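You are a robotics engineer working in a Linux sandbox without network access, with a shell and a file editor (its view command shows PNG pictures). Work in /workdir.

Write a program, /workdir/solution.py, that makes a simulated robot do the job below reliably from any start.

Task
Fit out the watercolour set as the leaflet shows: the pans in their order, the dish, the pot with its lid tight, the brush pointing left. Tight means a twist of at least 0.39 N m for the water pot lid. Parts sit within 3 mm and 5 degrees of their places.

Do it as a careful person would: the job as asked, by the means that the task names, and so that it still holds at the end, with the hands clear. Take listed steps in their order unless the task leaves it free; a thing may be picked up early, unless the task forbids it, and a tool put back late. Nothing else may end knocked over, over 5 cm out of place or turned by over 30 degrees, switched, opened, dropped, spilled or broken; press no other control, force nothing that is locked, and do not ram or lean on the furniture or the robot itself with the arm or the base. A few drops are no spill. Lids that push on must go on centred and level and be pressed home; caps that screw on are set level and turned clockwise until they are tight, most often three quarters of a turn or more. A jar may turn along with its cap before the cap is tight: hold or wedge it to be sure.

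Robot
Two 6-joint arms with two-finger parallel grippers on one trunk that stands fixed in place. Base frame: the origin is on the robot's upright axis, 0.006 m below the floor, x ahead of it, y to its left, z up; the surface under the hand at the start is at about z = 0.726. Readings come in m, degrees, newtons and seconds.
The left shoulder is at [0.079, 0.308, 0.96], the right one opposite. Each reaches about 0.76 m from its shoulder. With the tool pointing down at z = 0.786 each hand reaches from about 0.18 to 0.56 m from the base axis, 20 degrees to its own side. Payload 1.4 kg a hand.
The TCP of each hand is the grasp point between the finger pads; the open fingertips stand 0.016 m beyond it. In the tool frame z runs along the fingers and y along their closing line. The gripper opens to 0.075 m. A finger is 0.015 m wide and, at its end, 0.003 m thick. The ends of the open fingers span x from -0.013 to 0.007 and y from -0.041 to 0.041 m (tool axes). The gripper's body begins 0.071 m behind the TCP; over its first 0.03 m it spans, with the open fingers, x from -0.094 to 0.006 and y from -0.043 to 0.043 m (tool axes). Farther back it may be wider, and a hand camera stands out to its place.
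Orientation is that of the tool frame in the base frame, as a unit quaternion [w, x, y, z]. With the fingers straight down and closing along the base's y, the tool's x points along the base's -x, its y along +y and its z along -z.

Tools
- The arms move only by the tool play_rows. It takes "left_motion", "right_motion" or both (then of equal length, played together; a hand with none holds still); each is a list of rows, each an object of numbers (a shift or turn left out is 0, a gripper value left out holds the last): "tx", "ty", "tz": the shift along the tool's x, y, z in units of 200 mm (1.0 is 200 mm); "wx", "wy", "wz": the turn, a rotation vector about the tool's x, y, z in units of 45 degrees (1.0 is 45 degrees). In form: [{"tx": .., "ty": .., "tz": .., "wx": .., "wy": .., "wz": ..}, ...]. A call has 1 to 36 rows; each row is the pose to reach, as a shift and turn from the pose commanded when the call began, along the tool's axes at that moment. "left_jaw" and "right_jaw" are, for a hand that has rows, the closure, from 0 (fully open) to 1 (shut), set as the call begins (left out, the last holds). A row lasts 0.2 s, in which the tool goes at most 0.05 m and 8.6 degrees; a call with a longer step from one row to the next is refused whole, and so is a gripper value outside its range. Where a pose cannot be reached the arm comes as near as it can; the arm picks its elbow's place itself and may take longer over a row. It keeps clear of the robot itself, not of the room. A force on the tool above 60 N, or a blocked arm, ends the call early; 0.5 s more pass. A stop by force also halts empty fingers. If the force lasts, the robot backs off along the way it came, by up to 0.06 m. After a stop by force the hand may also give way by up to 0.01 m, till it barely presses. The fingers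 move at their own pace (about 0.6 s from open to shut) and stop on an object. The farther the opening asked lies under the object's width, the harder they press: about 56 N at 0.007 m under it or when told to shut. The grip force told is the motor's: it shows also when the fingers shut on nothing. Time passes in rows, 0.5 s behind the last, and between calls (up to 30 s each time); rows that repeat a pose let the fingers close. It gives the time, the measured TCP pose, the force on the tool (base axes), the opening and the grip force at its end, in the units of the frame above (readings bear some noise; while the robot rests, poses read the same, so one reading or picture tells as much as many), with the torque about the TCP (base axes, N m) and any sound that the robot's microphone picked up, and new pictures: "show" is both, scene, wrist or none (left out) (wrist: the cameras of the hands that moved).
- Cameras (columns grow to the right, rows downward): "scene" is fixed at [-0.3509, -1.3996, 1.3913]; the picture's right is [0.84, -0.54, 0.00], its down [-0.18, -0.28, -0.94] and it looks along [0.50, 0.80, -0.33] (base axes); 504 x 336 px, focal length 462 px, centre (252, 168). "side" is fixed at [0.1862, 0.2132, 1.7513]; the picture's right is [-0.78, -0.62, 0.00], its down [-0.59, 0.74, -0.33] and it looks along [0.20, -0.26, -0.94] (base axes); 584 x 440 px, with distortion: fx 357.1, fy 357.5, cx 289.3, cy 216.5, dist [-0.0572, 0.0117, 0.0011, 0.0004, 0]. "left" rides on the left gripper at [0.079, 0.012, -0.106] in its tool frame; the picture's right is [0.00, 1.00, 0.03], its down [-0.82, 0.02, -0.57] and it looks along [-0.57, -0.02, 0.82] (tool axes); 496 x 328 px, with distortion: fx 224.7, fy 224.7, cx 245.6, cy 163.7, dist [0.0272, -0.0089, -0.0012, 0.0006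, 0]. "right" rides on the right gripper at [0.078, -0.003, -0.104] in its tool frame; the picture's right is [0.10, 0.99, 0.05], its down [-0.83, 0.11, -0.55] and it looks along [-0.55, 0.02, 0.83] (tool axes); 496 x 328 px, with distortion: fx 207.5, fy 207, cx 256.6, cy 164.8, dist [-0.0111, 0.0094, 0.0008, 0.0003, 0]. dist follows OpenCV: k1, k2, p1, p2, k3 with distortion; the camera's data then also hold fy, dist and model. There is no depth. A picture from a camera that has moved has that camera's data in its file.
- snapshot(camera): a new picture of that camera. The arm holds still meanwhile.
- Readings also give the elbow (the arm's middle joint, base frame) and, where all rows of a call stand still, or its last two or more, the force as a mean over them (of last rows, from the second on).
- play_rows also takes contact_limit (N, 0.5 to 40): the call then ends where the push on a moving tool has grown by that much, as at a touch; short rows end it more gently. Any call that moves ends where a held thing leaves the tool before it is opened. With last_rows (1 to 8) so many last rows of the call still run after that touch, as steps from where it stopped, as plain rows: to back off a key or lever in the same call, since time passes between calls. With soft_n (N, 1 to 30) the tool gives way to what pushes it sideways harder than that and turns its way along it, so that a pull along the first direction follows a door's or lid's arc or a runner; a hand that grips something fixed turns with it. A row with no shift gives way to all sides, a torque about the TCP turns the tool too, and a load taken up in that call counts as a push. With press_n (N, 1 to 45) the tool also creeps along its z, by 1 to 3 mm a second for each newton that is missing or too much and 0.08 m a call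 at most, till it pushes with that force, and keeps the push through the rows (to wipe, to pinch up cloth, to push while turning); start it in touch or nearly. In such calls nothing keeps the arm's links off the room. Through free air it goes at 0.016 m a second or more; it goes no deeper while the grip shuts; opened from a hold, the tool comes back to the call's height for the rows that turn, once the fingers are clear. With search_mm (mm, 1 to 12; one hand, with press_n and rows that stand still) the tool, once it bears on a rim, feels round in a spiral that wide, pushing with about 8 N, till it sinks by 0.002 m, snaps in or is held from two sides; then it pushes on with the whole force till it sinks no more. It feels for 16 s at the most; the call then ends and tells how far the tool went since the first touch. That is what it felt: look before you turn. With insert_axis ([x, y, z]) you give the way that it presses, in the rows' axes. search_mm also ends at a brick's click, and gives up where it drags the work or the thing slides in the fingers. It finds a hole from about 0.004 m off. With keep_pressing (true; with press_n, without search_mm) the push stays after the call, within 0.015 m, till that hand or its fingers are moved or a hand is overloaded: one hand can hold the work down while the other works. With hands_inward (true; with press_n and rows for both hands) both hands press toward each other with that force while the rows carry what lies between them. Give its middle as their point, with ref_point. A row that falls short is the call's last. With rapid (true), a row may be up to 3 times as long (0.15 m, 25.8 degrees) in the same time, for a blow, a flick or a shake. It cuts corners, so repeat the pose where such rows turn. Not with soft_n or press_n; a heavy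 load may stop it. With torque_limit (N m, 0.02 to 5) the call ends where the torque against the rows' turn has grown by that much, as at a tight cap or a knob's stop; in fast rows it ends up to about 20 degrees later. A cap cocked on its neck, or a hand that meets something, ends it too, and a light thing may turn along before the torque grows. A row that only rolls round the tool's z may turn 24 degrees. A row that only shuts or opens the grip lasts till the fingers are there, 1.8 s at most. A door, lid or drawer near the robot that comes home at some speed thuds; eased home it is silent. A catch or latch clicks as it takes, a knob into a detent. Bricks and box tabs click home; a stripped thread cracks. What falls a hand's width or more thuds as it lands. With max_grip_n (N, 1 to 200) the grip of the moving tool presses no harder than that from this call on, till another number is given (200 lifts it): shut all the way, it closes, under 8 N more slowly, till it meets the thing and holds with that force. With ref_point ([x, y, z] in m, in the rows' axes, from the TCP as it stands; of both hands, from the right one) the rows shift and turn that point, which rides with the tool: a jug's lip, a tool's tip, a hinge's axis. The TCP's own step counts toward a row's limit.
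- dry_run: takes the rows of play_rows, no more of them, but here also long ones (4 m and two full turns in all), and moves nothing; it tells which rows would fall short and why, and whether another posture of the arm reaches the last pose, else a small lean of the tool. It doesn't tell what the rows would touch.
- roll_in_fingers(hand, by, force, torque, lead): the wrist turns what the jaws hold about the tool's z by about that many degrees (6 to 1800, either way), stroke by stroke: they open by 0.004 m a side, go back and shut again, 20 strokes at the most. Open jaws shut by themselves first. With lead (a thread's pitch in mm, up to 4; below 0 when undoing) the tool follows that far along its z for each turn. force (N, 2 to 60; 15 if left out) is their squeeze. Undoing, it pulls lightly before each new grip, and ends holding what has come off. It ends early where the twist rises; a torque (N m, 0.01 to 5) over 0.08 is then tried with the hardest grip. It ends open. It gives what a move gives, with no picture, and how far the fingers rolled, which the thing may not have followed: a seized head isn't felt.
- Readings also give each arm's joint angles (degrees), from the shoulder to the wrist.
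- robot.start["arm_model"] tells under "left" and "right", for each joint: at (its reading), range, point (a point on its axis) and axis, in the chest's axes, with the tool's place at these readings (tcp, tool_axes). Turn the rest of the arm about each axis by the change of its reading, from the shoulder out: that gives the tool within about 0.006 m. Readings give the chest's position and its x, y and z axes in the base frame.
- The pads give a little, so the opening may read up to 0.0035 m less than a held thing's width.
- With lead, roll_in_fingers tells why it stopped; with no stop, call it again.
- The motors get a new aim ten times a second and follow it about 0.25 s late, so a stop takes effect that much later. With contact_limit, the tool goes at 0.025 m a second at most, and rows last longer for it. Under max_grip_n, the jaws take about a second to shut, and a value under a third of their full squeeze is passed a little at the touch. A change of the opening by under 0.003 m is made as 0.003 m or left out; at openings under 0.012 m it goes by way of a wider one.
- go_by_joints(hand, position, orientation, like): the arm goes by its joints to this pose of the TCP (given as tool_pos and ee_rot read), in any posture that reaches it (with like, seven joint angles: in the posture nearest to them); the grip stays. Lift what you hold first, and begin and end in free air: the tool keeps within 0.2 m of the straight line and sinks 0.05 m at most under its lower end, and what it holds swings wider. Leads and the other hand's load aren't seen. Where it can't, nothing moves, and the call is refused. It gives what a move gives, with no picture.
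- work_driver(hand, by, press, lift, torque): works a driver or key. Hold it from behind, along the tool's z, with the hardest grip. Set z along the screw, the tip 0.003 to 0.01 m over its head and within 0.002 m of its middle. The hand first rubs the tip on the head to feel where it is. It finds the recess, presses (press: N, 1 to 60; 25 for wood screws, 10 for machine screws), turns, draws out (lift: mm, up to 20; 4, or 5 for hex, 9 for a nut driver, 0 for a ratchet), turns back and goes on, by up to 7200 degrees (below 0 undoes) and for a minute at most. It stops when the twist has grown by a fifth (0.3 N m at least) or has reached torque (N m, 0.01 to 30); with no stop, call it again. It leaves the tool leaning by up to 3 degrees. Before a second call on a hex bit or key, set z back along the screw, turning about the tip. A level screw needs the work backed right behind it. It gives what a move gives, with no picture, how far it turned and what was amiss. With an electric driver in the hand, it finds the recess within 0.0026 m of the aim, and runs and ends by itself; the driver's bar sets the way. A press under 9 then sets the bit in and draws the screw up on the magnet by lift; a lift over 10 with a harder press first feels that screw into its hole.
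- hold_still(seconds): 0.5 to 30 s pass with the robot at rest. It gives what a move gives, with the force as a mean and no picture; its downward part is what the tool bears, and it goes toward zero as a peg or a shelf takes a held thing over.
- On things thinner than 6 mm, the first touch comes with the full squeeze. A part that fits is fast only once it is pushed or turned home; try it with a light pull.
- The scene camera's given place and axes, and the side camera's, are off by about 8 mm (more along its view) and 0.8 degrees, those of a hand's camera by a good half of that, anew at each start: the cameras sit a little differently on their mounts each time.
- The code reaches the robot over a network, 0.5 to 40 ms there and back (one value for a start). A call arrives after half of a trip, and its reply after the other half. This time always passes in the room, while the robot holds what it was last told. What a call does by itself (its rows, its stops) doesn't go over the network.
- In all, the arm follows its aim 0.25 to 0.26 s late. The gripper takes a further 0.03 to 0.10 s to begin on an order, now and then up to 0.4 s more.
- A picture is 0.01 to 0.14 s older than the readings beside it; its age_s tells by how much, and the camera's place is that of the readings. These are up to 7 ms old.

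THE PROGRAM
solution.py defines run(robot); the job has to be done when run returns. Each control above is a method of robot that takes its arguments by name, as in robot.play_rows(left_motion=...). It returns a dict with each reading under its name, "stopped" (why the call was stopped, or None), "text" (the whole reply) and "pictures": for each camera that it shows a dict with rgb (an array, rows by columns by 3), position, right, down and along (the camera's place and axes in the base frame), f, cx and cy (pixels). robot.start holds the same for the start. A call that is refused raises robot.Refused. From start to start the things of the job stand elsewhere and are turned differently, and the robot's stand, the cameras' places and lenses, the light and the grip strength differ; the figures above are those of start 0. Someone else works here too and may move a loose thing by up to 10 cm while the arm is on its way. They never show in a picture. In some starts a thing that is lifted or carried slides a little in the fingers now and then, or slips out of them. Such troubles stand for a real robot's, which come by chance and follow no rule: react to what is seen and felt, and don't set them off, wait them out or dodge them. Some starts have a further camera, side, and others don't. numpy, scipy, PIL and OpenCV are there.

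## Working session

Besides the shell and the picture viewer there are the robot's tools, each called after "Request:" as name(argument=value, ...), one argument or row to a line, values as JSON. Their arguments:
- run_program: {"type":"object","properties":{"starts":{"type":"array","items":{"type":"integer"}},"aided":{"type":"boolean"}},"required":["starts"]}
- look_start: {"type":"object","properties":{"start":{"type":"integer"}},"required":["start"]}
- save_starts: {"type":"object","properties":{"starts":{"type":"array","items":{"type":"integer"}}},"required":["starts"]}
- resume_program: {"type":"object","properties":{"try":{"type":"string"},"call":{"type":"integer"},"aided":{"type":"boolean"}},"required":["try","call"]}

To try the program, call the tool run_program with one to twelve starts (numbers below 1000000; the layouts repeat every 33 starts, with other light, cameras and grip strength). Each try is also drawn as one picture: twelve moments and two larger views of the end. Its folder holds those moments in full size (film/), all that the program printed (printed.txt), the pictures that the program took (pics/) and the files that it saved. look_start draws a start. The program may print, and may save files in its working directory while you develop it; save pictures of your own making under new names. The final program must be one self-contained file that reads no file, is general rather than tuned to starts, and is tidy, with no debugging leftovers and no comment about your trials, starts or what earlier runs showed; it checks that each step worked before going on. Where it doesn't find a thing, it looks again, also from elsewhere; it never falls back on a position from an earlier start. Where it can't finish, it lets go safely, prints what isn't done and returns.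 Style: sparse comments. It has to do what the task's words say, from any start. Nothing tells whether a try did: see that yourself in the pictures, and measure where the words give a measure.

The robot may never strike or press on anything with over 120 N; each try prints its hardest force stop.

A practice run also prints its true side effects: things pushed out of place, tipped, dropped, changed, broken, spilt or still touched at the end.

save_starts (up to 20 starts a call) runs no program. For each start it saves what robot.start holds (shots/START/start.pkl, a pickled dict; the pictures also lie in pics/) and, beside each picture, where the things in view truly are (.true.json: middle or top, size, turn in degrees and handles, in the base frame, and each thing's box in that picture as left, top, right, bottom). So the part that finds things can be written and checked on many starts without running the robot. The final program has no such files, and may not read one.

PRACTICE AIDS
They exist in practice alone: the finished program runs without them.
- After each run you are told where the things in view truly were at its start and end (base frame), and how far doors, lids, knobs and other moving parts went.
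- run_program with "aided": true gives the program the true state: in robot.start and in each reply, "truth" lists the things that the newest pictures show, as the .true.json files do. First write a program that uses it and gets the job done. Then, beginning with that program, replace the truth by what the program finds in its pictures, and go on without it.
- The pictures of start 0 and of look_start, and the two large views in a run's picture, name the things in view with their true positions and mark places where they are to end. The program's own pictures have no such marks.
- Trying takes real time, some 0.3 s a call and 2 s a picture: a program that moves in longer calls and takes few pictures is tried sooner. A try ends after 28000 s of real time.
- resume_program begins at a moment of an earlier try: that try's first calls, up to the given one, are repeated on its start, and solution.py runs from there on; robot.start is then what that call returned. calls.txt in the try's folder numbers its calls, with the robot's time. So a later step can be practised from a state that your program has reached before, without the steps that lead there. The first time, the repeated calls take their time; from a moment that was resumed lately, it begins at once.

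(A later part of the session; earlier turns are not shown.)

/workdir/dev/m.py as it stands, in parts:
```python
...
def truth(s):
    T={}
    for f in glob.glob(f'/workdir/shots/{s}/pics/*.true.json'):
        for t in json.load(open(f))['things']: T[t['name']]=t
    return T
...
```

```bash
cd /workdir/dev && cat src/60_hand.py src/65_parts.py
```

```text
# ---------------------------------------------------------------- hands

OPEN = 0.075
# How far an arm's errors may go: trunk turn, joint zeros, sag, tool turn, base shift, stretch of the workspace.
ERROR_SPREAD = np.r_[np.r_[[1.8] * 3, 1.8, 1.2, 1.2, 3, 1.6, 1.6, 0.3, 0.5, 2, 1.5, [0.2] * 3] * DEG,
                     [4 * MM] * 3, [0.4 * MM] * 9]


class Trouble(Exception):
    """A step didn't work out."""


class Hand:
    """One arm. Poses are true poses: the readings corrected by the errors learnt from the pictures."""

    def __init__(self, robot, name):
        self.robot, self.name, self.reply = robot, name, robot.start
        chest = pose(np.array(robot.start["chest axes"], float).T, robot.start["chest position"])
        self.chain = Chain(robot.start["arm_model"][name], chest)
        self.side = np.sign(self.chain.base[1])
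        self.errors = np.zeros(len(ERROR_SPREAD))
        self.command = self.reading
        self.mount = self.told_mount = inv(self.reading) @ View(robot.start["pictures"][name]).T
        self.carried, self.hold, self.white = [], None, 230.0
        self.home = self.polar(30, 0.25, 0.97, 0)

    @property
    def reading(self):
        return pose(from_quaternion(self.reply[self.name + "_ee_rot"]), self.reply[self.name + "_tool_pos"])

    @property
    def gap(self):
        return self.reply[self.name + "_finger_gap"]

    @property
    def T(self):
        return self.true(self.reading)

    def error_basis(self, read):
        q = self.chain.solve(read)[0]
        _, joints, axes = self.chain.walk(q)
        about = lambda axes, points: np.hstack([np.cross(axes, read[:3, 3] - points), axes]).T
        J = about(axes, joints)
        lever = np.sum(np.cross(EZ, apply(read, [-0.02, 0, -0.1]) - joints) * axes, 1) / 0.1
        place = (read[:3, 3] - [0.4, 0.15 * self.side, 0.8]) / 0.1
        return np.hstack([about(np.eye(3), self.chain.base * EZ), J, (J * lever)[:, 1:5],
                          about(read[:3, :3].T, read[:3, 3]), np.eye(6, 3), np.kron(np.eye(6, 3), place)])

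    def true(self, read):
        return nudge(read, self.error_basis(read) @ self.errors)

    def read(self, T):
        read = T
        for _ in range(3):
            read = nudge(T, -self.error_basis(read) @ self.errors)
        return read

    def room(self, T):
        rough = self.chain.solve(T)[1]
        return rough if rough < -0.5 else self.chain.solve(self.read(T))[1]

    def bearing(self, p):
        return np.arctan2(p[1] - self.chain.base[1], p[0] - self.chain.base[0])

    def facing(self, p, pitch=0.0, roll=0.0):
        """The tool at p, pointing down, leaning outward by pitch and rolled about its own axis."""
        return pose(rot(EZ * self.bearing(p)) @ rot(-EY * pitch) @ rot(EZ * roll) @ DOWN, p)

    def polar(self, bearing, radius, z, pitch):
        """A pose by its bearing (degrees, outward of straight ahead) and distance from the arm's base."""
        x, y, _ = self.chain.base + radius * rot(EZ * bearing * DEG * self.side)[:, 0]
        return self.facing((x, y, z), pitch * DEG)

    def aimed(self, target, distance, roll=0, pitch=0):
        """A pose from which the camera sees the target clear of the fingers, or None."""
        back = shift(-self.mount[:3, 3] - distance * unit([-0.3, 0, 0.95]))
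        tries = (self.facing(target, (pitch + more) * DEG, roll * DEG) @ back for more in range(0, 50, 5))
        return next((T for T in tries if self.room(T) > 5 * DEG and T[2, 3] > target[2] + 0.06), None)

    def raised(self, T, by):
        """T lifted, and drawn in as far as the reach demands."""
        inward = -rot(EZ * self.bearing(T[:3, 3]))[:, 0]
        read = self.read(shift(EZ * by) @ T)
        reached = (back for back in np.arange(0, 0.3, 2 * MM) if self.chain.solve(shift(inward * back) @ read)[1] > DEG)
        return shift(EZ * by + inward * next(reached, 0)) @ T

    def play(self, reads, opening=None, **options):
        """Command these readings, one a row. Returns why the call was stopped, if it was."""
        if opening is not None:
            options[self.name + "_jaw"] = float(np.clip(1 - opening / OPEN, 0, 1))
        for first in range(0, len(reads), 36):
            steps = [inv(self.command) @ read for read in reads[first:first + 36]]
            rows = [dict(zip(("tx", "ty", "tz", "wx", "wy", "wz"),
                             np.r_[D[:3, 3] / 0.2, rotvec(D) / (45 * DEG)].tolist())) for D in steps]
            self.reply = self.robot.play_rows(**{self.name + "_motion": rows}, **options)
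            self.command = pose(squared(self.command @ steps[-1]), apply(self.command, steps[-1][:3, 3]))
            short = "out of reach" in self.reply["text"] and re.search(r"row %d:" % len(rows), self.reply["text"])
            if self.reply["stopped"] or short:
                self.command = self.reading
                return self.reply["stopped"] or "out of reach"
        return None

    def between(self, A, B, pace):
        d = gap_between(A, B)
        n = int(max(1, np.ceil(norm(d[:3]) / pace), np.ceil(norm(d[3:]) / (7.5 * DEG))))
        return [nudge(A, d * (i + 1) / n) for i in range(n)]

    def arc(self, start, goal):
        """Rows from one reading to another by way of the joints, with the height changing evenly."""
        q0, q1 = self.chain.solve(start)[0], self.chain.solve(goal)[0]
        path = []
        for t in np.linspace(0, 1, 81)[1:-1]:
            A = self.chain.walk(q0 + (q1 - q0) * t)[0]
            level = shift(0, 0, start[2, 3] + (goal[2, 3] - start[2, 3]) * t - A[2, 3]) @ A
            path.append(level if self.chain.solve(level)[1] > 0 else A)
        path.append(goal)
        rows = [start]
        for here, ahead in zip(path, path[1:] + [None]):
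            d = None if ahead is None else gap_between(rows[-1], ahead)
            if d is None or norm(d[:3]) > 0.03 or norm(d[3:]) > 7.5 * DEG:
                rows += self.between(rows[-1], here, 0.035)
        return rows

    def step(self, d, pace=0.006, **options):
        """Shift and turn the command by d, as far as the arm reaches."""
        d = np.r_[d, np.zeros(6 - len(d))]
        for share in (1, 0.6, 0.3, 0):
            goal = self.read(nudge(self.true(self.command), d * share))
            if self.chain.solve(goal)[1] > min(-0.5 * DEG, self.chain.solve(self.command)[1]):
                break
        return self.play(self.between(self.command, goal, pace) + [goal], **options)

    def move(self, T, pace=0.012, **options):
        """Go straight to a pose nearby, keeping the command's lead over the arm."""
        return self.step(gap_between(self.T, T), pace, **options)

    def set_jaw(self, opening, rows=3, **options):
        self.play([self.command] * rows, opening, **options)

    def look(self):
        """A picture taken at rest."""
        for _ in range(3):
            view = View(self.robot.snapshot(camera=self.name)["pictures"][self.name])
            if norm(gap_between(view.T, self.reading @ self.told_mount)[:3]) < 0.4 * MM:
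                break
            self.play([self.command] * 2)
        view.hand, view.reading, view.gap = self, self.reading, self.gap
        view.eye, view.grazing, view.found = None, [], {}
        return self.locate(view)

    def body(self, gap):
        """Points on fingers, gripper, wrist and camera, in the tool's frame."""
        points = []
        for z in (16, 13, 9, 4, -2, -9, -17, -26, -35, -44, -53, -64):
            thick = np.interp(-z, -FINGER_OUTER[:, 2], FINGER_OUTER[:, 1])
            back = np.interp(-z, -FINGER_INNER[1:, 2], FINGER_INNER[1:, 0])
            across = [side * (gap / 2 / MM + t) for side in (-1, 1) for t in (0, thick)]
            points += itertools.product(np.linspace(back, 6.5, 4), across, [z])
        points += itertools.product(np.linspace(-94, 8, 5), np.linspace(-48, 48, 5), (-66, -100))
        points += itertools.product((-80, -8), (-38, 38), (-140, -195))
        camera = apply(self.mount, np.array(list(itertools.product((-15, 0, 15), repeat=3))) * MM)
        return np.vstack([np.array(points) * MM, camera])

    def locate(self, view):
        view.tool = self.true(view.reading)
        view.T = view.tool @ self.mount
        view.free[:] = 1
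        blank_gripper(view, view.tool, view.gap)
        return view

    def learn_mount(self, views):
        """Find how the camera sits from the fingers' outline, which stays sharp in the mean of the views."""
        view = View(dict(self.robot.start["pictures"][self.name], rgb=np.mean([v.rgb for v in views], 0)))
        view.T = self.mount
        model = finger_shape(np.mean([v.gap for v in views]))
        moves = np.array(list(itertools.product(np.arange(-12, 13) * MM, repeat=3)))
        T = shift(moves[sweep(view, model, np.eye(4), moves).argmax()])
        fit = fit_pose(view, lambda eye: model, T, np.r_[[4 * MM] * 3, [0.3 * DEG] * 3])
        if fit.support > 0.7:
            self.mount = inv(fit.T) @ self.mount
        self.white = np.median([v.white for v in views])


def learn_errors(hands, views, holder, board, k):
    """Fit both arms' errors, the poses of holder and board and the set's scale to what the views saw of them."""
    views = [view for view in views if view.eye is not None or view.grazing]
    bases = [view.hand.error_basis(view.reading) * ERROR_SPREAD for view in views]
    units = np.r_[[MM] * 3, [DEG] * 3]
    level = 0.1 * DEG if slope(holder) < 1.3 * DEG and any(view.grazing for view in views) else 2 * DEG

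    def unpack(x):
        return (nudge(holder, x[:6] * units), nudge(board, np.r_[x[6:9], 0, 0, x[9]] * units), MM * (1 + x[10] / 100),
                dict(zip(hands, x[11:].reshape(len(hands), -1))))

    def misfit(x):
        H, B, scale, errors = unpack(x)
        one_trunk = (errors[hands[0]] - errors[hands[1]])[:3] * 6
        out = [x[11:], one_trunk, [x[10] / 3], x[6:10] / 50, H[:2, 2] / level]
        for view, basis in zip(views, bases):
            tool = nudge(view.reading, basis @ errors[view.hand])
            if view.eye is not None:
                d = gap_between(tool, H @ pose(view.eye, view.eye[:3, 3] * scale) @ inv(view.hand.mount))
                d /= units * np.repeat([0.9, 0.2], 3) * max(1, norm(view.eye[:3, 3]) / 250) ** 2
                out.append(d / (1 + d @ d / 25) ** 0.4)
            if view.grazing:
                rays, points, tangents = map(np.array, zip(*view.grazing))
                C = inv(B) @ tool @ view.hand.mount
                sight = points * scale - C[:3, 3]
                d = np.sum(unit(np.cross(rays @ C[:3, :3].T, tangents)) * unit(sight), 1) / 0.005
                out.append(d / (1 + d * d / 6) ** 0.4)
        return np.concatenate(out)

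    x = np.concatenate([np.zeros(10), [(k / MM - 1) * 100]] + [hand.errors / ERROR_SPREAD for hand in hands])
    holder, board, k, errors = unpack(least_squares(misfit, x, max_nfev=15, ftol=1e-3).x)
    for hand in hands:
        hand.errors = errors[hand] * ERROR_SPREAD
    return holder, board, k
# ---------------------------------------------------------------- parts

TIP = np.array([0.5, 0, 10.15]) * MM  # the middle of the fingertip, which reaches TIP_R beyond it
TIP_R = 5.85 * MM


def grip_pose(depth, pitch, yaw=0.0, along=0.0):
    """The tool in a part's frame, its tips reaching this deep and leaning about the closing line."""
    corner = TIP_R * (np.cos(pitch) + abs(np.sin(pitch)) + 1) / 2
    return shift(along, 0, corner - depth) @ turn(EZ * yaw) @ turn(-EY * pitch) @ pose(DOWN) @ shift(-TIP)


class Grip:
    def __init__(self, T, width, cost, spare=7 * MM):
        self.T, self.width, self.cost, self.opening = T, width, cost, width + 2 * spare


class Part:
    """A round part. Its frame lies in the middle of its top; sizes are in mm at scale 1.

    rim is where its foot meets the mouth of its seat, in the holder's frame; from there it sinks by depth."""
    period, tries, slack = 0.0, 6, 0.5

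    def __init__(self, name):
        self.name, self.T, self.home, self.misses = name, None, None, 0

    @property
    def top(self):
        return self.height

    def shape(self, eye, k):
        return self.outline(eye, k)

    def mistakes(self, T, k):
        return [T]

    def turns(self):
        """The turns that leave the part looking the same."""
        return [turn(EZ * a * DEG) for a in range(0, 360, 15)]

    def nearest(self, T, to):
        """Of the poses that look like T, the one closest to another."""
        return pose(swing(to[:3, 2], T[:3, 2]) @ to[:3, :3], T[:3, 3])

    def grips(self, k):
        return [Grip(grip_pose(self.bite * MM, pitch * DEG), 2 * self.half[1] * k, ((pitch - 8) / 30) ** 2)
                for pitch in (-10, 0, 10, 20, 28, 35, 42, 48)]

    def box(self, T, k):
        return T @ shift(0, 0, -self.height / 2 * k), np.r_[self.half, self.height / 2] * k, not self.period

    def points(self, k):
        T, half, is_round = self.box(np.eye(4), k)
        rim = ring((0, 0, 0), half[0], ANY, 12) if is_round else rectangle((0, 0, 0), *half[:2], ANY, 7 * MM, 0, -3 * MM)
        return apply(T, np.vstack([rim[:, :3] + side * half[2] * EZ for side in (-1, 1)]))

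    def seat(self, k, above=None):
        """The part's pose in the holder's frame: seated, or with its foot this high above the rim."""
        return shift(np.add(self.rim, (0, 0, self.height)) * k + EZ * (-self.depth * k if above is None else above))


class Pan(Part):
    half, height, depth, bite = (PAN_X, PAN_Y), PAN_Z, 8.0, 7.0
    period, tries, slack = np.pi, 24, 0.4
    check = staticmethod(looks_like_pan)

    def __init__(self, paint):
        super().__init__(paint + " pan")
        ink = np.array(PAINTS[paint]) - 0.8
        self.paint, self.ink, self.rim = paint, 1.2 * ink / np.abs(ink).sum(), None

    def outline(self, eye, k):
        return paint_shape(eye, k, self.ink)

    def shape(self, eye, k):
        return pan_shape(eye, k, self.ink)

    def turns(self):
        return [np.eye(4), turn(EZ * np.pi)]

    def nearest(self, T, to):
        return T if T[:3, 0] @ to[:3, 0] > 0 else T @ turn(EZ * np.pi)

    def grips(self, k):
        return [Grip(grip_pose(self.bite * MM, pitch * DEG, yaw), 2 * half * k, ((pitch - 8) / 30) ** 2 + cost, 5 * MM)
                for yaw, half, cost in ((0, PAN_Y, 0), (np.pi / 2, PAN_X, 0.5))
                for pitch in (-20, -10, 0, 10, 20, 28, 35, 42, 48)]


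class Dish(Part):
    half, height, depth, bite, rim = (DISH_R, DISH_R), DISH_Z, 8.0, 9.0, (*DISH_SEAT, 0)
    outline, check = staticmethod(dish_shape), staticmethod(looks_like_dish)


class Pot(Part):
    half, height, depth, bite, rim = (POT_R, POT_R), POT_Z, 14.0, 25.0, (*POT_SEAT, 0)
    outline, check = staticmethod(pot_shape), staticmethod(looks_like_pot)


class Lid(Part):
    half, height, depth, bite, rim = (LID_R, LID_R), LID_Z, 8.7, 9.0, (*POT_SEAT, POT_Z - Pot.depth)
    outline, check = staticmethod(lid_shape), staticmethod(looks_like_lid)


class Brush(Part):
    """Its frame lies in its middle."""
    half, height, top, depth, bite, rim = (96.3, BRUSH_R), BRUSH_R, 15.0, 7.0, 4.0, (19.5, CRADLE_Y, CRADLE_Z)
    period, slack = 2 * np.pi, 0.7
    outline, check = staticmethod(brush_shape), staticmethod(looks_like_brush)

    def mistakes(self, T, k):
        return [T, T @ shift(60 * k, 0, 0) @ turn(EZ * np.pi)]

    def turns(self):
        return [turn(EX * a * DEG) for a in range(-48, 49, 8)]

    def nearest(self, T, to):
        return pose(swing(to[:3, 0], T[:3, 0]) @ to[:3, :3], T[:3, 3])

    def grips(self, k):
        return [Grip(grip_pose(self.bite * MM, pitch * DEG, yaw), 2 * BRUSH_R * k, ((pitch - 8) / 30) ** 2, 5 * MM)
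                for yaw in (0, np.pi) for pitch in (-20, -10, 0, 10, 20, 30, 38)]

    def box(self, T, k):
        return T, np.r_[self.half, BRUSH_R] * k, False


def clearance(points, boxes, margin=0.0):
    """The least distance from the points to boxes and upright cylinders; below 0 inside one."""
    least = np.inf
    for T, half, is_round in boxes:
        P = np.abs(apply(inv(T), points))
        if is_round:
            P[..., 0], P[..., 1] = norm(P[..., :2]), 0
        P -= half
        least = min(least, np.min(norm(np.maximum(P, 0)) + np.minimum(P.max(-1), 0) - margin))
    return least
```

```bash
cd /workdir/dev && cat src/70_bench.py dbg.py m.py show.py ed.py
```

```text
# ---------------------------------------------------------------- what lies where

# Outlooks: bearing, distance from the arm's base, height, pitch.
HIGH = ((20, 0.34, 0.96, 0), (-15, 0.32, 0.98, 0), (-45, 0.36, 0.96, 0), (-50, 0.24, 0.98, 0), (-25, 0.17, 0.93, -12),
        (15, 0.17, 0.93, -12))
LOW = ((-22, 0.21, 0.87, -8), (-22, 0.32, 0.87, 0), (-22, 0.43, 0.88, 0), (-12, 0.47, 0.9, 10), (14, 0.47, 0.9, 10),
       (20, 0.41, 0.9, 0), (20, 0.32, 0.88, 0), (20, 0.21, 0.87, -8))


class Bench:
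    def __init__(self, robot):
        self.hands = [Hand(robot, name) for name in ("left", "right")]
        self.pans = [Pan(paint) for paint in PAINTS]
        self.dish, self.pot, self.lid, self.brush = Dish("dish"), Pot("pot"), Lid("lid"), Brush("brush")
        self.parts = self.pans + [self.dish, self.pot, self.lid, self.brush]
        self.holder, self.board, self.k = None, None, MM

    @property
    def table(self):
        return self.board[2, 3] - BOARD_Z * self.k

    @property
    def sheet(self):
        """The plane in which the leaflet leans, behind the board."""
        return self.board @ shift(BOARD_X * self.k + 0.025, 0, 0) @ pose(rot(EY * 20 * DEG) @ np.array([-EY, EZ, -EX]).T)

    def inside(self, slab, half, p):
        """How far inside the outline of the board or the holder a point lies."""
        return np.min(np.array(half) * self.k - np.abs(apply(inv(slab), p)[..., :2]), -1)

    def on_board(self, p):
        return self.inside(self.board, (BOARD_X, BOARD_Y), p)

    def on_holder(self, p):
        return self.inside(self.holder, (HOLDER_X, HOLDER_Y), p)

    def ground(self, p):
        return self.board[2, 3] if self.on_board(p) > 0 else self.table

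    def boxes(self, *without):
        """All that a hand must keep clear of."""
        k = self.k
        slab = lambda T, *half: (T @ shift(0, 0, -half[2] * k), np.array(half) * k, False)
        fixed = [slab(shift(0, 0, self.table), 2000, 2000, 100), slab(self.board, BOARD_X, BOARD_Y, 20),
                 slab(self.holder, HOLDER_X, HOLDER_Y, 20), slab(self.sheet @ shift(0.07, 0.1, 0.01), 260, 190, 50),
                 slab(self.board @ shift(0.07, -BOARD_Y * k - 0.14, 0.08), 100, 80, 50),
                 (shift(0, 0, 0.87), np.array([0.135, 0.4, 0.04]), False)]
        fixed += [slab(self.holder @ shift(np.array([x, CRADLE_Y, CRADLE_Z]) * k), 5, 10, 7) for x in CRADLE_XS]
        return fixed + [part.box(part.T, k) for part in self.parts if part.T is not None and part not in without]

    def travel(self, hand, goal, opening=None):
        """Up, across and down, no higher than what lies between demands."""
        stopped = None
        for T in self.legs(hand, goal):
            stopped = hand.play(T, opening)
        if stopped:
            raise Trouble("%s hand on its way: %s" % (hand.name, stopped))

    def legs(self, hand, goal):
        start, ends = hand.command, (hand.true(hand.command), goal)
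        if self.board is None:
            heights, boxes = [max(T[2, 3] for T in ends)], []
        else:
            heights, boxes = min(T[2, 3] for T in ends) + np.arange(0, 0.2, 0.015), self.boxes(*hand.carried)
        points = np.vstack([hand.body(hand.gap)] + [apply(inv(hand.T) @ p.T, p.points(self.k)) for p in hand.carried])
        best = -np.inf, None
        for z in heights:
            arc = hand.arc(*[hand.read(hand.raised(T, max(z - T[2, 3], 0))) for T in ends])
            free = clearance(np.array([apply(hand.true(read), points) for read in arc]), boxes)
            if free > best[0] + 2 * MM:
                best = free, arc
            if free > 0.015:
                break
        arc, end = best[1], hand.read(goal)
        yield hand.between(start, arc[0], 0.015) + arc + arc[-1:] + hand.between(arc[-1], end, 0.015) + [end] * 2

    def park(self, hand):
        if norm(gap_between(hand.T, hand.home)[:3]) > 0.04:
            self.travel(hand, hand.home)

    def other(self, hand):
        return self.hands[hand is self.hands[0]]

    def tour(self, hand, poses):
        self.park(self.other(hand))
        for T in poses:
            if T is not None:
                try:
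                    self.travel(hand, hand.raised(T, 0), OPEN)
                except Trouble:
                    pass
                yield hand.look()

    def fit_holder(self, view, search=8 * MM):
        return fit_pose(view, lambda eye: self.holder_edges(eye), self.holder, np.r_[[8 * MM] * 3, [2 * DEG] * 3], search,
                        reaches=(4, 3, 2, 1.5))

    def holder_edges(self, eye):
        """The holder's edges, without the seats that are filled."""
        model = holder_shape(eye, self.k)
        for part in self.parts:
            if part.home is not None and part is not self.brush:
                model = model[np.any(np.abs(model[:, :2] / self.k - part.rim[:2]) > np.add(part.half, 2), 1)]
        return model

    def calibrate(self):
        """Find holder and board, and learn from many views of them where the hands truly are."""
        def keep(view, fit):
            if fit is not None:
                eye = inv(fit.T) @ view.T
                view.eye, self.holder = pose(eye, eye[:3, 3] / self.k), fit.T

        def learn(board):
            self.holder, board, self.k = learn_errors(self.hands, views, self.holder, board, self.k)
            for view in views:
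                view.hand.locate(view)
            return board

        views = []
        for aside in (0, -14, 14):
            for hand in self.hands:
                seen = list(self.tour(hand, [hand.polar(bearing + aside, *rest) for bearing, *rest in HIGH]))
                hand.learn_mount(seen)
                for view in map(hand.locate, seen):
                    keep(view, find_holder(view, 0.75, self.k))
                views += seen
            if self.holder is not None:
                break
        else:
            raise Trouble("the holder wasn't found")
        learn(np.eye(4))
        for hand in self.hands[::-1]:
            aims = ((0.33, 0, 0), (0.27, -55, 0), (0.22, -30, 10), (0.2, 0, 0), (0.22, 40, 15), (0.26, 70, 0))
            for view in self.tour(hand, (hand.aimed(self.holder[:3, 3], *aim) for aim in aims)):
                fit = self.fit_holder(view, 12 * MM)
                keep(view, fit if whole_holder(fit) else find_holder(view, self.holder[2, 3], self.k))
                views.append(view)
                learn(np.eye(4))
            for view in self.tour(hand, [hand.polar(*outlook) for outlook in LOW]):
                fit = self.fit_holder(view)
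                keep(view, fit if whole_holder(fit) else None)
                views.append(view)
        learn(np.eye(4))
        board = find_board(views, self.holder[2, 3] - HOLDER_Z * self.k, self.k)
        if board is None:
            raise Trouble("the work board wasn't found")
        for _ in range(2):
            for view in views:
                view.grazing = board_rays(view, board, self.k)
            board = learn(board)
        self.board = board
        return views

    def read_leaflet(self, views):
        """Give each pan the pocket in which the leaflet shows its colour."""
        hand = self.hands[1]
        closer = (hand.aimed(apply(self.sheet, (x, 0.06, 0)), 0.27, 0, 30) for x in (0.2, 0.1, 0.28, 0, -0.1))
        readings = [paint_costs(tints) for view in views if (tints := read_panel(view, self.sheet)) is not None]
        for view in self.tour(hand, closer) if len(readings) < 2 else ():
            if (tints := read_panel(view, self.sheet)) is not None:
                readings.append(paint_costs(tints))
        if not readings:
            print("The leaflet couldn't be read: the pans go in the order of the colour wheel.")
        pockets = linear_sum_assignment(sum(readings))[1] if readings else range(8)
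        note('leaflet', len(readings), pockets)
        for pan, pocket in zip(self.pans, pockets):
            pan.rim = pocket_middle(pocket)

    def groups(self, views, samples):
        """Sightings of parts like these, gathered by place: (weight, pose, tint), the best supported first."""
        seen = []
        for view, part in itertools.product(views, samples):
            if part not in view.found:
                view.found[part] = sightings(view, part, self.table + 6 * MM, self.k)
            for fit in view.found[part]:
                p = view.on_plane(view.project(fit.T[:3, 3]), self.ground(fit.T[:3, 3]) + part.top * self.k)
                behind = clearance(np.linspace(p, view.T[:3, 3], 20), self.boxes()[3:4]) < -0.01
                if self.on_holder(p) < 0 and not behind and abs(fit.T[2, 3] - p[2]) < 0.02:
                    weight = fit.support ** 4 * min(1.5, (0.3 / norm(p - view.T[:3, 3])) ** 2)
                    seen.append((weight, pose(rot(EZ * heading(fit.T)), p), tint_of(view, fit.T, self.k), view.hand))
        main = max(self.hands, key=lambda hand: sum(s[0] for s in seen if s[3] is hand))
        groups = []
        for s in sorted(seen, key=lambda s: -s[0]):
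            group = next((g for g in groups if norm(g[0][1][:2, 3] - s[1][:2, 3]) < 0.024), None)
            groups.append([s]) if group is None else group.append(s)
        out = []
        for group in groups:
            weights = np.array([s[0] for s in group])
            T = pose(group[0][1], np.average([s[1][:3, 3] for s in group], 0, weights ** 3))
            # Glare only ever adds white, so the deeper tints are the truer ones.
            tints = sorted([s[2] for s in group if s[3] is main] or [s[2] for s in group], key=min)
            out.append((weights.sum(), T, tints[len(tints) // 4]))
        return sorted(out, key=lambda g: -g[0])

    def assign(self, views, parts):
        """Set the poses of these loose parts from the views. Returns those that weren't found beyond doubt."""
        sure = []
        for kin in [[p for p in parts if p in self.pans]] + [[p] for p in parts if p not in self.pans]:
            if not kin:
                continue
            painted = kin[0] in self.pans
            groups = self.groups(views, self.pans[:1] + self.pans[3:5] if painted else kin)[:20]
            cost = np.full((len(kin), len(groups) + len(kin)), 1.0)
            for (i, part), (j, (weight, T, tint)) in itertools.product(enumerate(kin), enumerate(groups)):
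                cost[i, j] = 0.6 / (1 + weight) + (paint_costs([tint])[self.pans.index(part), 0] if painted else 0)
            for i, j in zip(*linear_sum_assignment(cost)):
                if j < len(groups) and groups[j][0] > 0.9:
                    kin[i].T = groups[j][1]
                    sure.append(kin[i])
                note('assign', kin[i].name, cost[i, j], j < len(groups) and (groups[j][0], groups[j][1][:3, 3] * 1000, groups[j][2]))
        return [part for part in parts if part not in sure]


# ---- development only
import pickle as _pickle, time as _time, traceback as _tb
np.set_printoptions(precision=2, suppress=True, linewidth=200)
_LOG, _TXT = [], []
U = np.array([MM] * 3 + [DEG] * 3)
def note(*a):
    _TXT.append('#%d ' % (len(_LOG) - 1) + ' '.join(' '.join(('%.3g' % x if isinstance(x, float) else str(x)).split()) for x in a))
_look = Hand.look
def _look2(self):
    v = _look(self)
    v.rec = dict(png=cv2.imencode('.png', v.rgb)[1], hand=self.name, reading=v.reading, gap=v.gap, T=v.T, tool=v.tool, fits=[],
                 reply={k: x for k, x in self.reply.items() if k not in ('pictures', 'text')}, cmd=self.command)
    _LOG.append(v.rec)
    return v
Hand.look = _look2
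_fit = fit_pose
def fit_pose(view, shape, T, *a, **k):
    f = _fit(view, shape, T, *a, **k)
    if hasattr(view, 'rec'):
        uv, _, seen = drawn(view, shape(apply(inv(f.T), view.T[:3, 3])), f.T)
        view.rec['fits'].append((uv[seen].astype(np.float32), f.support, f.T, T))
    return f
class _Spy:
    def __init__(s, r): s._r = r; s.n = 0
    def __getattr__(s, n):
        a = getattr(s._r, n)
        if n in ('start', 'Refused'): return a
        def call(**k):
            r = a(**k); s.n += 1
            if r.get('truth'): s.truth = r['truth']
            extra = [l for l in r['text'].split('\n') if not l.startswith(('left_', 'right_', 'time', 'chest', 'taken', 'left joints', 'right joints', 'truth'))]
            if r['stopped'] or extra: note('CALL', s.n, n, r['stopped'], ' | '.join(extra)[:400])
            return r
        return call
_run = run
def run(robot):
    t = _time.time()
    try: _run(_Spy(robot))
    except Exception: note(_tb.format_exc()); print(_tb.format_exc()[-600:])
    note('real time', _time.time() - t, 'cpu', _time.process_time())
    _pickle.dump([dict(robot.start)] + _LOG, open('log.pkl', 'wb'))
    open('notes.txt', 'w').write('\n'.join(_TXT) + '\n')
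import pickle, numpy as np, cv2, sys
def load(s): return pickle.load(open(f'/workdir/shots/{s}/start.pkl','rb'))
def save(n,im): cv2.imwrite(f'/workdir/dev/{n}.png',im[...,::-1] if im.ndim==3 else im)
def grid(ims,c):
    h=max(i.shape[0] for i in ims); w=max(i.shape[1] for i in ims)
    r=(len(ims)+c-1)//c
    o=np.zeros((r*h,c*w,3),np.uint8)
    for k,i in enumerate(ims):
        if i.ndim==2: i=np.dstack([i]*3)
        o[k//c*h:k//c*h+i.shape[0],k%c*w:k%c*w+i.shape[1]]=i
    return o
import json,glob
def truth(s):
    T={}
    for f in glob.glob(f'/workdir/shots/{s}/pics/*.true.json'):
        for t in json.load(open(f))['things']: T[t['name']]=t
    return T
np.set_printoptions(precision=3,suppress=True,linewidth=170)
def src(*names):
    return '\n\n'.join(open(f).read() for f in sorted(glob.glob('/workdir/dev/src/*.py')) if not names or any(n in f for n in names))
for _f in sorted(glob.glob('/workdir/dev/src/*.py')): exec(compile(open(_f).read(),_f,'exec'))
def log(run): return pickle.load(open(glob.glob(f'/workdir/runs/{run}*/log.pkl')[0],'rb'))
def u8(a): return np.clip(a,0,255).astype(np.uint8)
def readT(r,h): return pose(from_quaternion(r[h+'_ee_rot']),r[h+'_tool_pos'])
def zoom(im,c,half,k,marks=(),gain=1.0):
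    hx,hy=(half,half) if np.isscalar(half) else half
    M=np.array([[k,0,(hx-c[0])*k],[0,k,(hy-c[1])*k]],float)
    o=u8(cv2.warpAffine(im,M,(int(2*hx*k),int(2*hy*k)),flags=cv2.INTER_CUBIC)*gain)
    for uv,col in marks:
        for p in np.reshape(uv,(-1,2)):
            if np.abs(p).max()<5000: cv2.circle(o,tuple(np.rint((M@np.r_[p,1])*16).astype(int).tolist()),18,col,-1,cv2.LINE_AA,4)
    return o
def label(im,t):
    cv2.putText(im,str(t),(3,14),0,0.5,(0,0,0),3); cv2.putText(im,str(t),(3,14),0,0.5,(255,255,0),1); return im
def gridlines(im,xs,ys,step=0.01):
    for a,ax in ((xs,0),(ys,1)):
        for g in np.arange(np.ceil(min(a)/step),np.floor(max(a)/step)+1)*step:
            i=int(np.argmin(abs(a-g)))
            if ax==0: im[::4,i]=(255,0,0); cv2.putText(im,'%d'%round(g*1000),(i+1,10),0,0.35,(0,0,255))
            else: im[i,::4]=(255,0,0); cv2.putText(im,'%d'%round(g*1000),(1,i-1),0,0.35,(0,0,255))
    return im
U=np.array([MM]*3+[DEG]*3)
def calviews(run):
    L=log(run); out=[]
    for h in('left','right'):
        rs=[r for r in L[1:] if r['hand']==h]
        op=[r for r in rs if r[h+'_finger_gap']>0.074]
        pic=dict(op[0]['pictures'][h]); pic['rgb']=u8(np.mean([r['pictures'][h]['rgb'] for r in op if r['tag']!='holder'],0))
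        v=View(pic); v.T=inv(readT(op[0],h))@v.T; g=op[0][h+'_finger_gap']
        mv=np.array(list(itertools.product(*[np.arange(-10,11)*MM]*3)))
        T=shift(mv[sweep(v,finger_shape(g),np.eye(4),mv).argmax()])
        f=fit_pose(v,lambda e:finger_shape(g),T,U*[4,4,4,.3,.3,.3]); M=inv(f.T)@v.T
        for r in rs:
            u=View(r['pictures'][h]); u.tool=readT(r,h); u.T=u.tool@M; u.M=M; u.r=r; u.hand=h; u.tag=r['tag']; u.gap=r[h+'_finger_gap']
            blank_gripper(u,u.tool,u.gap); out.append(u)
    return L[0],out
def scale_of(s): return truth(s)['watercolour work board']['size'][0]/0.675
def rundir(run): return sorted(glob.glob(f'/workdir/runs/*{run}'))[-1]
def recs(run):
    L=pickle.load(open(rundir(run)+'/log.pkl','rb')); return L[0],L[1:]
def mkview(st,r):
    v=View(dict(st['pictures'][r['hand']],rgb=cv2.imdecode(r['png'],1))); v.T=r['T']; v.tool=r['tool']; v.gap=r['gap']; v.reading=r['reading']; blank_gripper(v,v.tool,v.gap); return v
def note(*a): pass
def aligned_truth(s,H,k):
    TT=truth(s%33); t=TT['walnut paint holder']
    A=pose(rot(EZ*heading(H)),H[:3,3])@inv(pose(rot(EZ*t['yaw']*DEG),np.array(t['centre'])+EZ*3.7*k)); out={}
    for n,t in TT.items():
        if 'size' in t: out[n]=(A@pose(rot(EZ*t['yaw']*DEG),np.array(t['centre'])+EZ*t['size'][2]/2*('brush' not in n)),t['tilt'])
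    return out
def replay(s):
    st,L=recs('010_start%d'%s); H,k=L[0]['H'],L[0]['k']
    class R: start=st
    hands={n:Hand(R,n) for n in('left','right')}; V=[]
    for r in L:
        v=mkview(st,r); h=v.hand=hands[r['hand']]; h.mount=r['mount']; v.eye=None; v.grazing=[]; V.append(v)
    return list(hands.values()),V,H,k
def calibrated(s):
    hands,V,H,k=replay(s); H,B,k,E=pickle.load(open('/workdir/dev/calib.pkl','rb'))[s]
    for h,e in zip(hands,E): h.errors=e
    return hands,[v.hand.locate(v) for v in V],H,B,k
def bench(s):
    hands,V,H,B,k=calibrated(s); b=Bench(hands[0].robot); b.hands,b.holder,b.board,b.k=hands,H,B,k
    for v in V: v.found={}
    for h in hands: h.white=np.median([v.white for v in V[:12] if v.hand is h])
    return b,V
# show.py RUN idx,idx,a-b [zoom half-width] [n = no marks] -> dev/a.png
from m import *
st,L=recs(sys.argv[1]); idx=[]
for t in sys.argv[2].split(','):
    a=[int(x) for x in t.split('-')]; idx+=range(a[0],a[-1]+1)
z=int(sys.argv[3]) if len(sys.argv)>3 else 0; o=[]
cols=[(255,255,0),(0,255,255),(255,0,255),(0,255,0)]
for i in idx:
    if i>=len(L): break
    r=L[i]; v=mkview(st,r); mk=[(f[0],cols[j%4]) for j,f in enumerate(r['fits'][-4:])] if len(sys.argv)<5 else []
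    o.append(label(zoom(v.rgb,v.project(apply(v.tool,[0,0,0.016])),(z,z*0.75),210/z,mk) if z else zoom(v.rgb,(248,150),(248,150),0.9,mk),'%d %s'%(i,r['hand'][0])))
save('a',grid(o,min(4,len(o))))
def sub(path,*pairs):
    path=path if '/' in path else __import__('glob').glob('/workdir/dev/src/*%s*'%path)[0]
    s=open(path).read()
    for a,b in zip(pairs[::2],pairs[1::2]):
        assert s.count(a)==1,(s.count(a),a)
        s=s.replace(a,b)
    open(path,'w').write(s)
```

View /workdir/start0/pics/000_side.png

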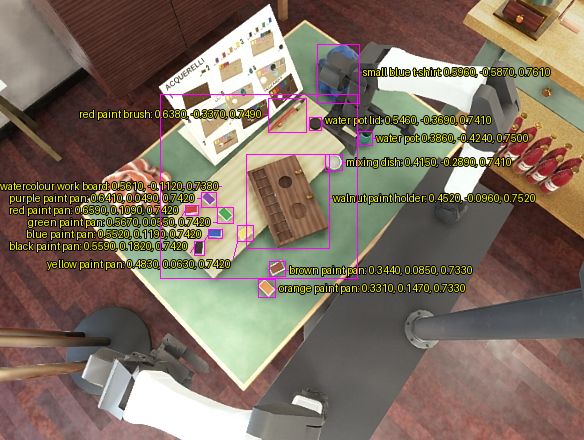

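```bash
cd /workdir/dev && cat exp1.py exp2.py && ls ../runs && python3 -c "
from m import *
import json
for n,t in truth(0).items(): print(json.dumps(t)[:330])
"
```

```text
def aimed(hand, target, distance, roll, pitch):
    sight = unit([-0.3, 0, 0.95])
    for more in np.arange(0, 50, 5) * DEG:
        T = hand.facing(target, pitch + more, roll) @ shift(-hand.mount[:3, 3] - distance * sight)
        if hand.room(T) > 5 * DEG and T[2,3]>target[2]+0.06: return T
def settle(hand, T, tol=0.5*MM, n=5):
    for i in range(n):
        d = gap_between(hand.T, T)
        if norm(d[:3]) < tol and norm(d[3:])<1*DEG: break
        hand.step(d * np.repeat([0.7, 0.5], 3))
def run(robot):
    hands = [Hand(robot, n) for n in ('left', 'right')]
    TT = {t['name']: t for t in robot.start['truth']}
    views = []; k = MM
    park = lambda h: h.swing_to(h.facing(np.r_[h.chain.base[:2] + [0.22, h.side * 0.08], 0.96]))
    for h in hands: park(h)
    for h in hands:
        vs = []
        for bearing, radial, z, pitch in ((10, 0.2, 0.95, -12), (20, 0.36, 1.0, 15), (-12, 0.40, 1.0, 20), (-28, 0.30, 1.03, 10), (-42, 0.42, 1.0, 20), (-50, 0.28, 0.98, 0)):
            T = h.facing(np.r_[(h.chain.base + radial * rot(EZ * bearing * DEG * h.side)[:, 0])[:2], z], pitch * DEG)
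            note(h.name, h.room(T) / DEG)
            h.swing_to(T, opening=OPEN); vs.append(h.look())
        park(h)
        note('mount', h.learn_mount(vs)); views += [h.locate(v) for v in vs]
    S = []
    def add(v, f): e = inv(f.T) @ v.T; S.append((v.hand, v.reading, pose(e, e[:3, 3] / k)))
    for v in views:
        f = find_holder(v, 0.75, k); note(f and f.support)
        if f: add(v, f); H = f.T
    H, k = learn_errors(hands, S, H, k); note(H[:3, 3] * 1000, heading(H) / DEG, slope(H) / DEG, k * 1e5)
    for h in hands:
        for dist, roll, pitch in ((0.33, 0, 0), (0.27, -55, 0), (0.22, -30, 10), (0.2, 0, 0), (0.22, 40, 15), (0.26, 70, 0)):
            T = aimed(h, H[:3, 3], dist, roll * DEG, pitch * DEG)
            if T is None: note('skip'); continue
            h.swing_to(T); v = h.look()
            f = fit_pose(v, lambda e: holder_shape(e, k), H, U * [10, 10, 10, 3, 3, 3], search=0.012, reaches=(5, 4, 3, 2, 1.5))
            note(f.support, gap_between(H, f.T) / U)
            if not whole_holder(f): f = find_holder(v, H[2, 3], k)
            if f: add(v, f); H, k = learn_errors(hands, S, H, k)
        note(H[:3, 3] * 1000, heading(H) / DEG, slope(H) / DEG, k * 1e5)
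        h.glide(h.raised(h.T, 0.04), 0.04); park(h)
    t = TT['walnut paint holder']; off = H[:3, 3] - [*t['centre'][:2], t['foot_top_z'][0] + 21 * k]
    L, h = hands
    def holder(v):
        nonlocal H
        f = fit_pose(v, lambda e: holder_shape(e, k), H, U * [5, 5, 5, 2, 2, 2], search=0.008); note('holder', f.support, gap_between(H, f.T) / U)
        if f.support > 0.5: H = f.T
    def status(tag):
        note(tag, 'F', h.reply['right_contact_force'], h.reply['right_ft_torque'], 'gap', h.gap * 1000, 'lag', gap_between(h.reading, h.command) / U, 'call', robot.n,
             [(t['name'][-6:], t['centre'], t['yaw'], t['tilt']) for t in robot.truth if 'pot' in t['name'] or 'holder' in t['name']])
    for name, shape, depth, top, down in (('water pot', pot_shape, 24, POT_Z, 22), ('water pot lid', lid_shape, 9, None, 14)):
        t = TT[name]; O = shift(np.r_[t['centre'][:2], t['foot_top_z'][1]] + off)
        grasp = lambda: h.facing(O[:3, 3] + EZ * (16 - depth) * MM, 0, 60 * DEG)
        h.swing_to(h.raised(grasp(), 0.1), opening=0.066)
        for up in (0.05, 0.03, 0.0, 0.0):
            h.glide(h.raised(grasp(), up)); settle(h, h.raised(grasp(), up), 1 * MM); v = h.look()
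            f = fit_pose(v, lambda e: shape(e, k), O, U * [8, 8, 2, .3, .3, .1], search=0.012 if up > 0.04 else 0.003); note(name, f.support, gap_between(O, f.T) / U); O = f.T
        hold = inv(h.T) @ O; hold[1, 3] = 0
        h.set_jaw(0, 4); h.look(); status('gripped')
        h.glide(h.raised(h.T, 0.08 if top else 0.1))
        if top is None: top = pot_top + LID_Z
        def goal(z):
            p = apply(H, np.r_[POT_SEAT, top + z] * k); T = h.facing(p, 0, 60 * DEG)
            return pose(T, p - T[:3, :3] @ hold[:3, 3])
        v = h.look(); f = fit_pose(v, lambda e: shape(e, k), h.T @ hold, U * [2, 2, 1, .3, .3, .1]); note('hold', f.support, gap_between(hold, inv(h.T) @ f.T) / U); hold = inv(h.T) @ f.T
        h.swing_to(goal(25)); holder(h.look())
        h.glide(goal(4)); holder(h.look()); settle(h, goal(3)); holder(h.look()); settle(h, goal(3))
        for i in range(down // 3 + 1):
            h.step(-EZ * 0.003); holder(h.look()); note('at', gap_between(goal(0), h.T) / U); status('down')
        pot_top = top + gap_between(goal(0), h.T)[2] / k
        if 'lid' in name:
            for i in range(12):
                c = (h.T @ hold)[:3, 3]; C = h.true(h.command)
                h.glide(shift(c - EZ * 0.0001) @ turn(-EZ * 13 * DEG) @ shift(-c) @ C); h.look(); note('at', gap_between(goal(0), h.T) / U); status('turn')
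            for i in range(2):
                h.reply = robot.roll_in_fingers(hand='right', by=400, force=40, torque=0.5, lead=3); h.command = h.reading; h.look(); status('roll')
        h.set_jaw(0.06); h.glide(h.raised(h.T, 0.06)); h.look(); status('free')
    h.swing_to(h.facing(apply(H, np.r_[POT_SEAT, 60] * k) + [-0.06, -0.05, 0], 40 * DEG)); holder(h.look())
def aimed(hand, target, distance, roll, pitch):
    sight = unit([-0.3, 0, 0.95])
    for more in np.arange(0, 50, 5) * DEG:
        T = hand.facing(target, pitch + more, roll) @ shift(-hand.mount[:3, 3] - distance * sight)
        if hand.room(T) > 5 * DEG and T[2,3]>target[2]+0.06: return T
def polar(h, bearing, radial, z, pitch):
    return h.facing(np.r_[(h.chain.base + radial * rot(EZ * bearing * DEG * h.side)[:, 0])[:2], z], pitch * DEG)
def run(robot):
    hands = [Hand(robot, n) for n in ('left', 'right')]
    TT = {t['name']: t for t in robot.start['truth']}
    views = []; k = MM
    park = lambda h: h.swing_to(polar(h, 20, 0.24, 0.96, 0))
    for h in hands: park(h)
    for h in hands:
        vs = []
        for p in ((20, .34, .96, 0), (-15, .32, .98, 0), (-45, .36, .96, 0), (-50, .24, .98, 0), (-25, .17, .93, -12), (15, .17, .93, -12)):
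            h.swing_to(polar(h, *p), opening=OPEN); vs.append(h.look())
        note('mount', h.learn_mount(vs)); views += [h.locate(v) for v in vs]
    S = []
    def add(v, f): e = inv(f.T) @ v.T; S.append((v.hand, v.reading, pose(e, e[:3, 3] / k)))
    for v in views:
        f = find_holder(v, 0.75, k); note(f and f.support)
        if f: add(v, f); H = f.T
    H, k = learn_errors(hands, S, H, k); note(H[:3, 3] * 1000, heading(H) / DEG, slope(H) / DEG, k * 1e5)
    for h in hands:
        for dist, roll, pitch in ((0.33, 0, 0), (0.27, -55, 0), (0.22, -30, 10), (0.2, 0, 0), (0.22, 40, 15), (0.26, 70, 0)):
            T = aimed(h, H[:3, 3], dist, roll * DEG, pitch * DEG)
            if T is None: note('skip'); continue
            h.swing_to(T); v = h.look(); views.append(v)
            f = fit_pose(v, lambda e: holder_shape(e, k), H, U * [10, 10, 10, 3, 3, 3], search=0.012, reaches=(5, 4, 3, 2, 1.5))
            note(f.support, gap_between(H, f.T) / U)
            if not whole_holder(f): f = find_holder(v, H[2, 3], k)
            if f: add(v, f); H, k = learn_errors(hands, S, H, k)
        note(H[:3, 3] * 1000, heading(H) / DEG, slope(H) / DEG, k * 1e5)
        h.glide(h.raised(h.T, 0.04), 0.04)
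        for p in ((-22, .21, .87, -8), (-22, .32, .87, 0), (-22, .44, .88, 0), (-12, .49, .9, 10), (14, .49, .9, 10), (20, .42, .9, 0), (20, .32, .88, 0), (20, .21, .87, -8)):
            h.swing_to(polar(h, *p)); views.append(h.look())
        b = TT['watercolour work board']; B = pose(rot(EZ * (b['yaw'] + 90) * DEG), b['centre'])
        for tgt in ((0.19, -0.06, 0.06), (0.19, -0.06 + 0.12 * h.side, 0.06)):
            T = aimed(h, apply(B, tgt), 0.27, 0, 35 * DEG)
            if T is not None: h.swing_to(T); views.append(h.look())
        park(h)
    for v in views: v.hand.locate(v); v.rec.update(T=v.T, tool=v.tool, H=H, k=k, errors=v.hand.errors, mount=v.hand.mount)
    t = TT['walnut paint holder']
    note('RESULT', (H[:3, 3] - [*t['centre'][:2], t['centre'][2] + 3.7 * k]) * 1000, wrap(heading(H) - t['yaw'] * DEG) / DEG, slope(H) / DEG - t['tilt'], k * 1e5 - b['size'][0] / 0.00675)
003_start0
004_start1
005_start3
005_start5
005_start8
005_start9
006_start8
007_start8
008_start41
008_start74
009_start41
010_start0
010_start1
010_start10
010_start2
010_start3
010_start4
010_start5
010_start6
010_start7
010_start9
{"name": "walnut paint holder", "centre": [0.452, -0.096, 0.752], "size": [0.259, 0.163, 0.033], "yaw": -30.0, "tilt": 0, "foot_top_z": [0.735, 0.768], "box": [-10, 116, -6, 216]}
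{"name": "yellow paint pan", "centre": [0.483, 0.063, 0.742], "size": [0.026, 0.041, 0.013], "yaw": -14.0, "tilt": 0, "foot_top_z": [0.735, 0.748], "box": [22, 163, 54, 184]}
{"name": "orange paint pan", "centre": [0.331, 0.147, 0.733], "size": [0.026, 0.041, 0.013], "yaw": -95.0, "tilt": 0, "foot_top_z": [0.726, 0.74], "box": [37, 73, 70, 107]}
{"name": "red paint pan", "centre": [0.659, 0.109, 0.742], "size": [0.026, 0.041, 0.013], "yaw": 133.0, "tilt": 0, "foot_top_z": [0.735, 0.748]}
{"name": "purple paint pan", "centre": [0.641, 0.049, 0.742], "size": [0.026, 0.041, 0.013], "yaw": 85.0, "tilt": 0, "foot_top_z": [0.735, 0.748]}
{"name": "blue paint pan", "centre": [0.552, 0.119, 0.742], "size": [0.026, 0.041, 0.013], "yaw": 126.0, "tilt": 0, "foot_top_z": [0.735, 0.748], "box": [69, 193, 93, 210]}
{"name": "green paint pan", "centre": [0.567, 0.055, 0.742], "size": [0.026, 0.041, 0.013], "yaw": 85.0, "tilt": 0, "foot_top_z": [0.735, 0.748], "box": [42, 198, 66, 217]}
{"name": "brown paint pan", "centre": [0.344, 0.085, 0.733], "size": [0.026, 0.041, 0.013], "yaw": 156.0, "tilt": 0, "foot_top_z": [0.726, 0.74], "box": [-6, 80, 34, 111]}
{"name": "black paint pan", "centre": [0.559, 0.182, 0.742], "size": [0.026, 0.041, 0.013], "yaw": 38.0, "tilt": 0, "foot_top_z": [0.735, 0.748]}
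{"name": "mixing dish", "centre": [0.415, -0.289, 0.741], "size": [0.05, 0.05, 0.017], "yaw": -68.0, "tilt": 16, "foot_top_z": [0.724, 0.758]}
{"name": "water pot", "centre": [0.386, -0.424, 0.75], "size": [0.041, 0.041, 0.046], "yaw": -176.0, "tilt": 0, "foot_top_z": [0.726, 0.773]}
{"name": "red paint brush", "centre": [0.638, -0.337, 0.749], "size": [0.185, 0.011, 0.011], "yaw": 85.0, "tilt": 0, "foot_top_z": [0.744, 0.755]}
{"name": "water pot lid", "centre": [0.546, -0.369, 0.741], "size": [0.042, 0.042, 0.012], "yaw": 166.0, "tilt": 0, "foot_top_z": [0.735, 0.747]}
{"name": "watercolour work board", "centre": [0.561, -0.112, 0.738], "size": [0.649, 0.241, 0.022], "yaw": -95.0, "tilt": 0, "foot_top_z": [0.726, 0.749], "box": [-10, 151, 132, 240]}
{"name": "small blue t-shirt", "centre": [0.596, -0.587, 0.761], "corners": [[0.566, -0.483, 0.732], [0.491, -0.56, 0.74], [0.609, -0.698, 0.735], [0.696, -0.619, 0.728]], "top_z": 0.847, "own_corners": [[0.528, -0.58, 0.728], [0.584, -0.584, 0.728], [0.617, -0.682, 0.728], [0.545, -0.5, 0.732]], "lies_open": 0.21, "neck": [0.68
```

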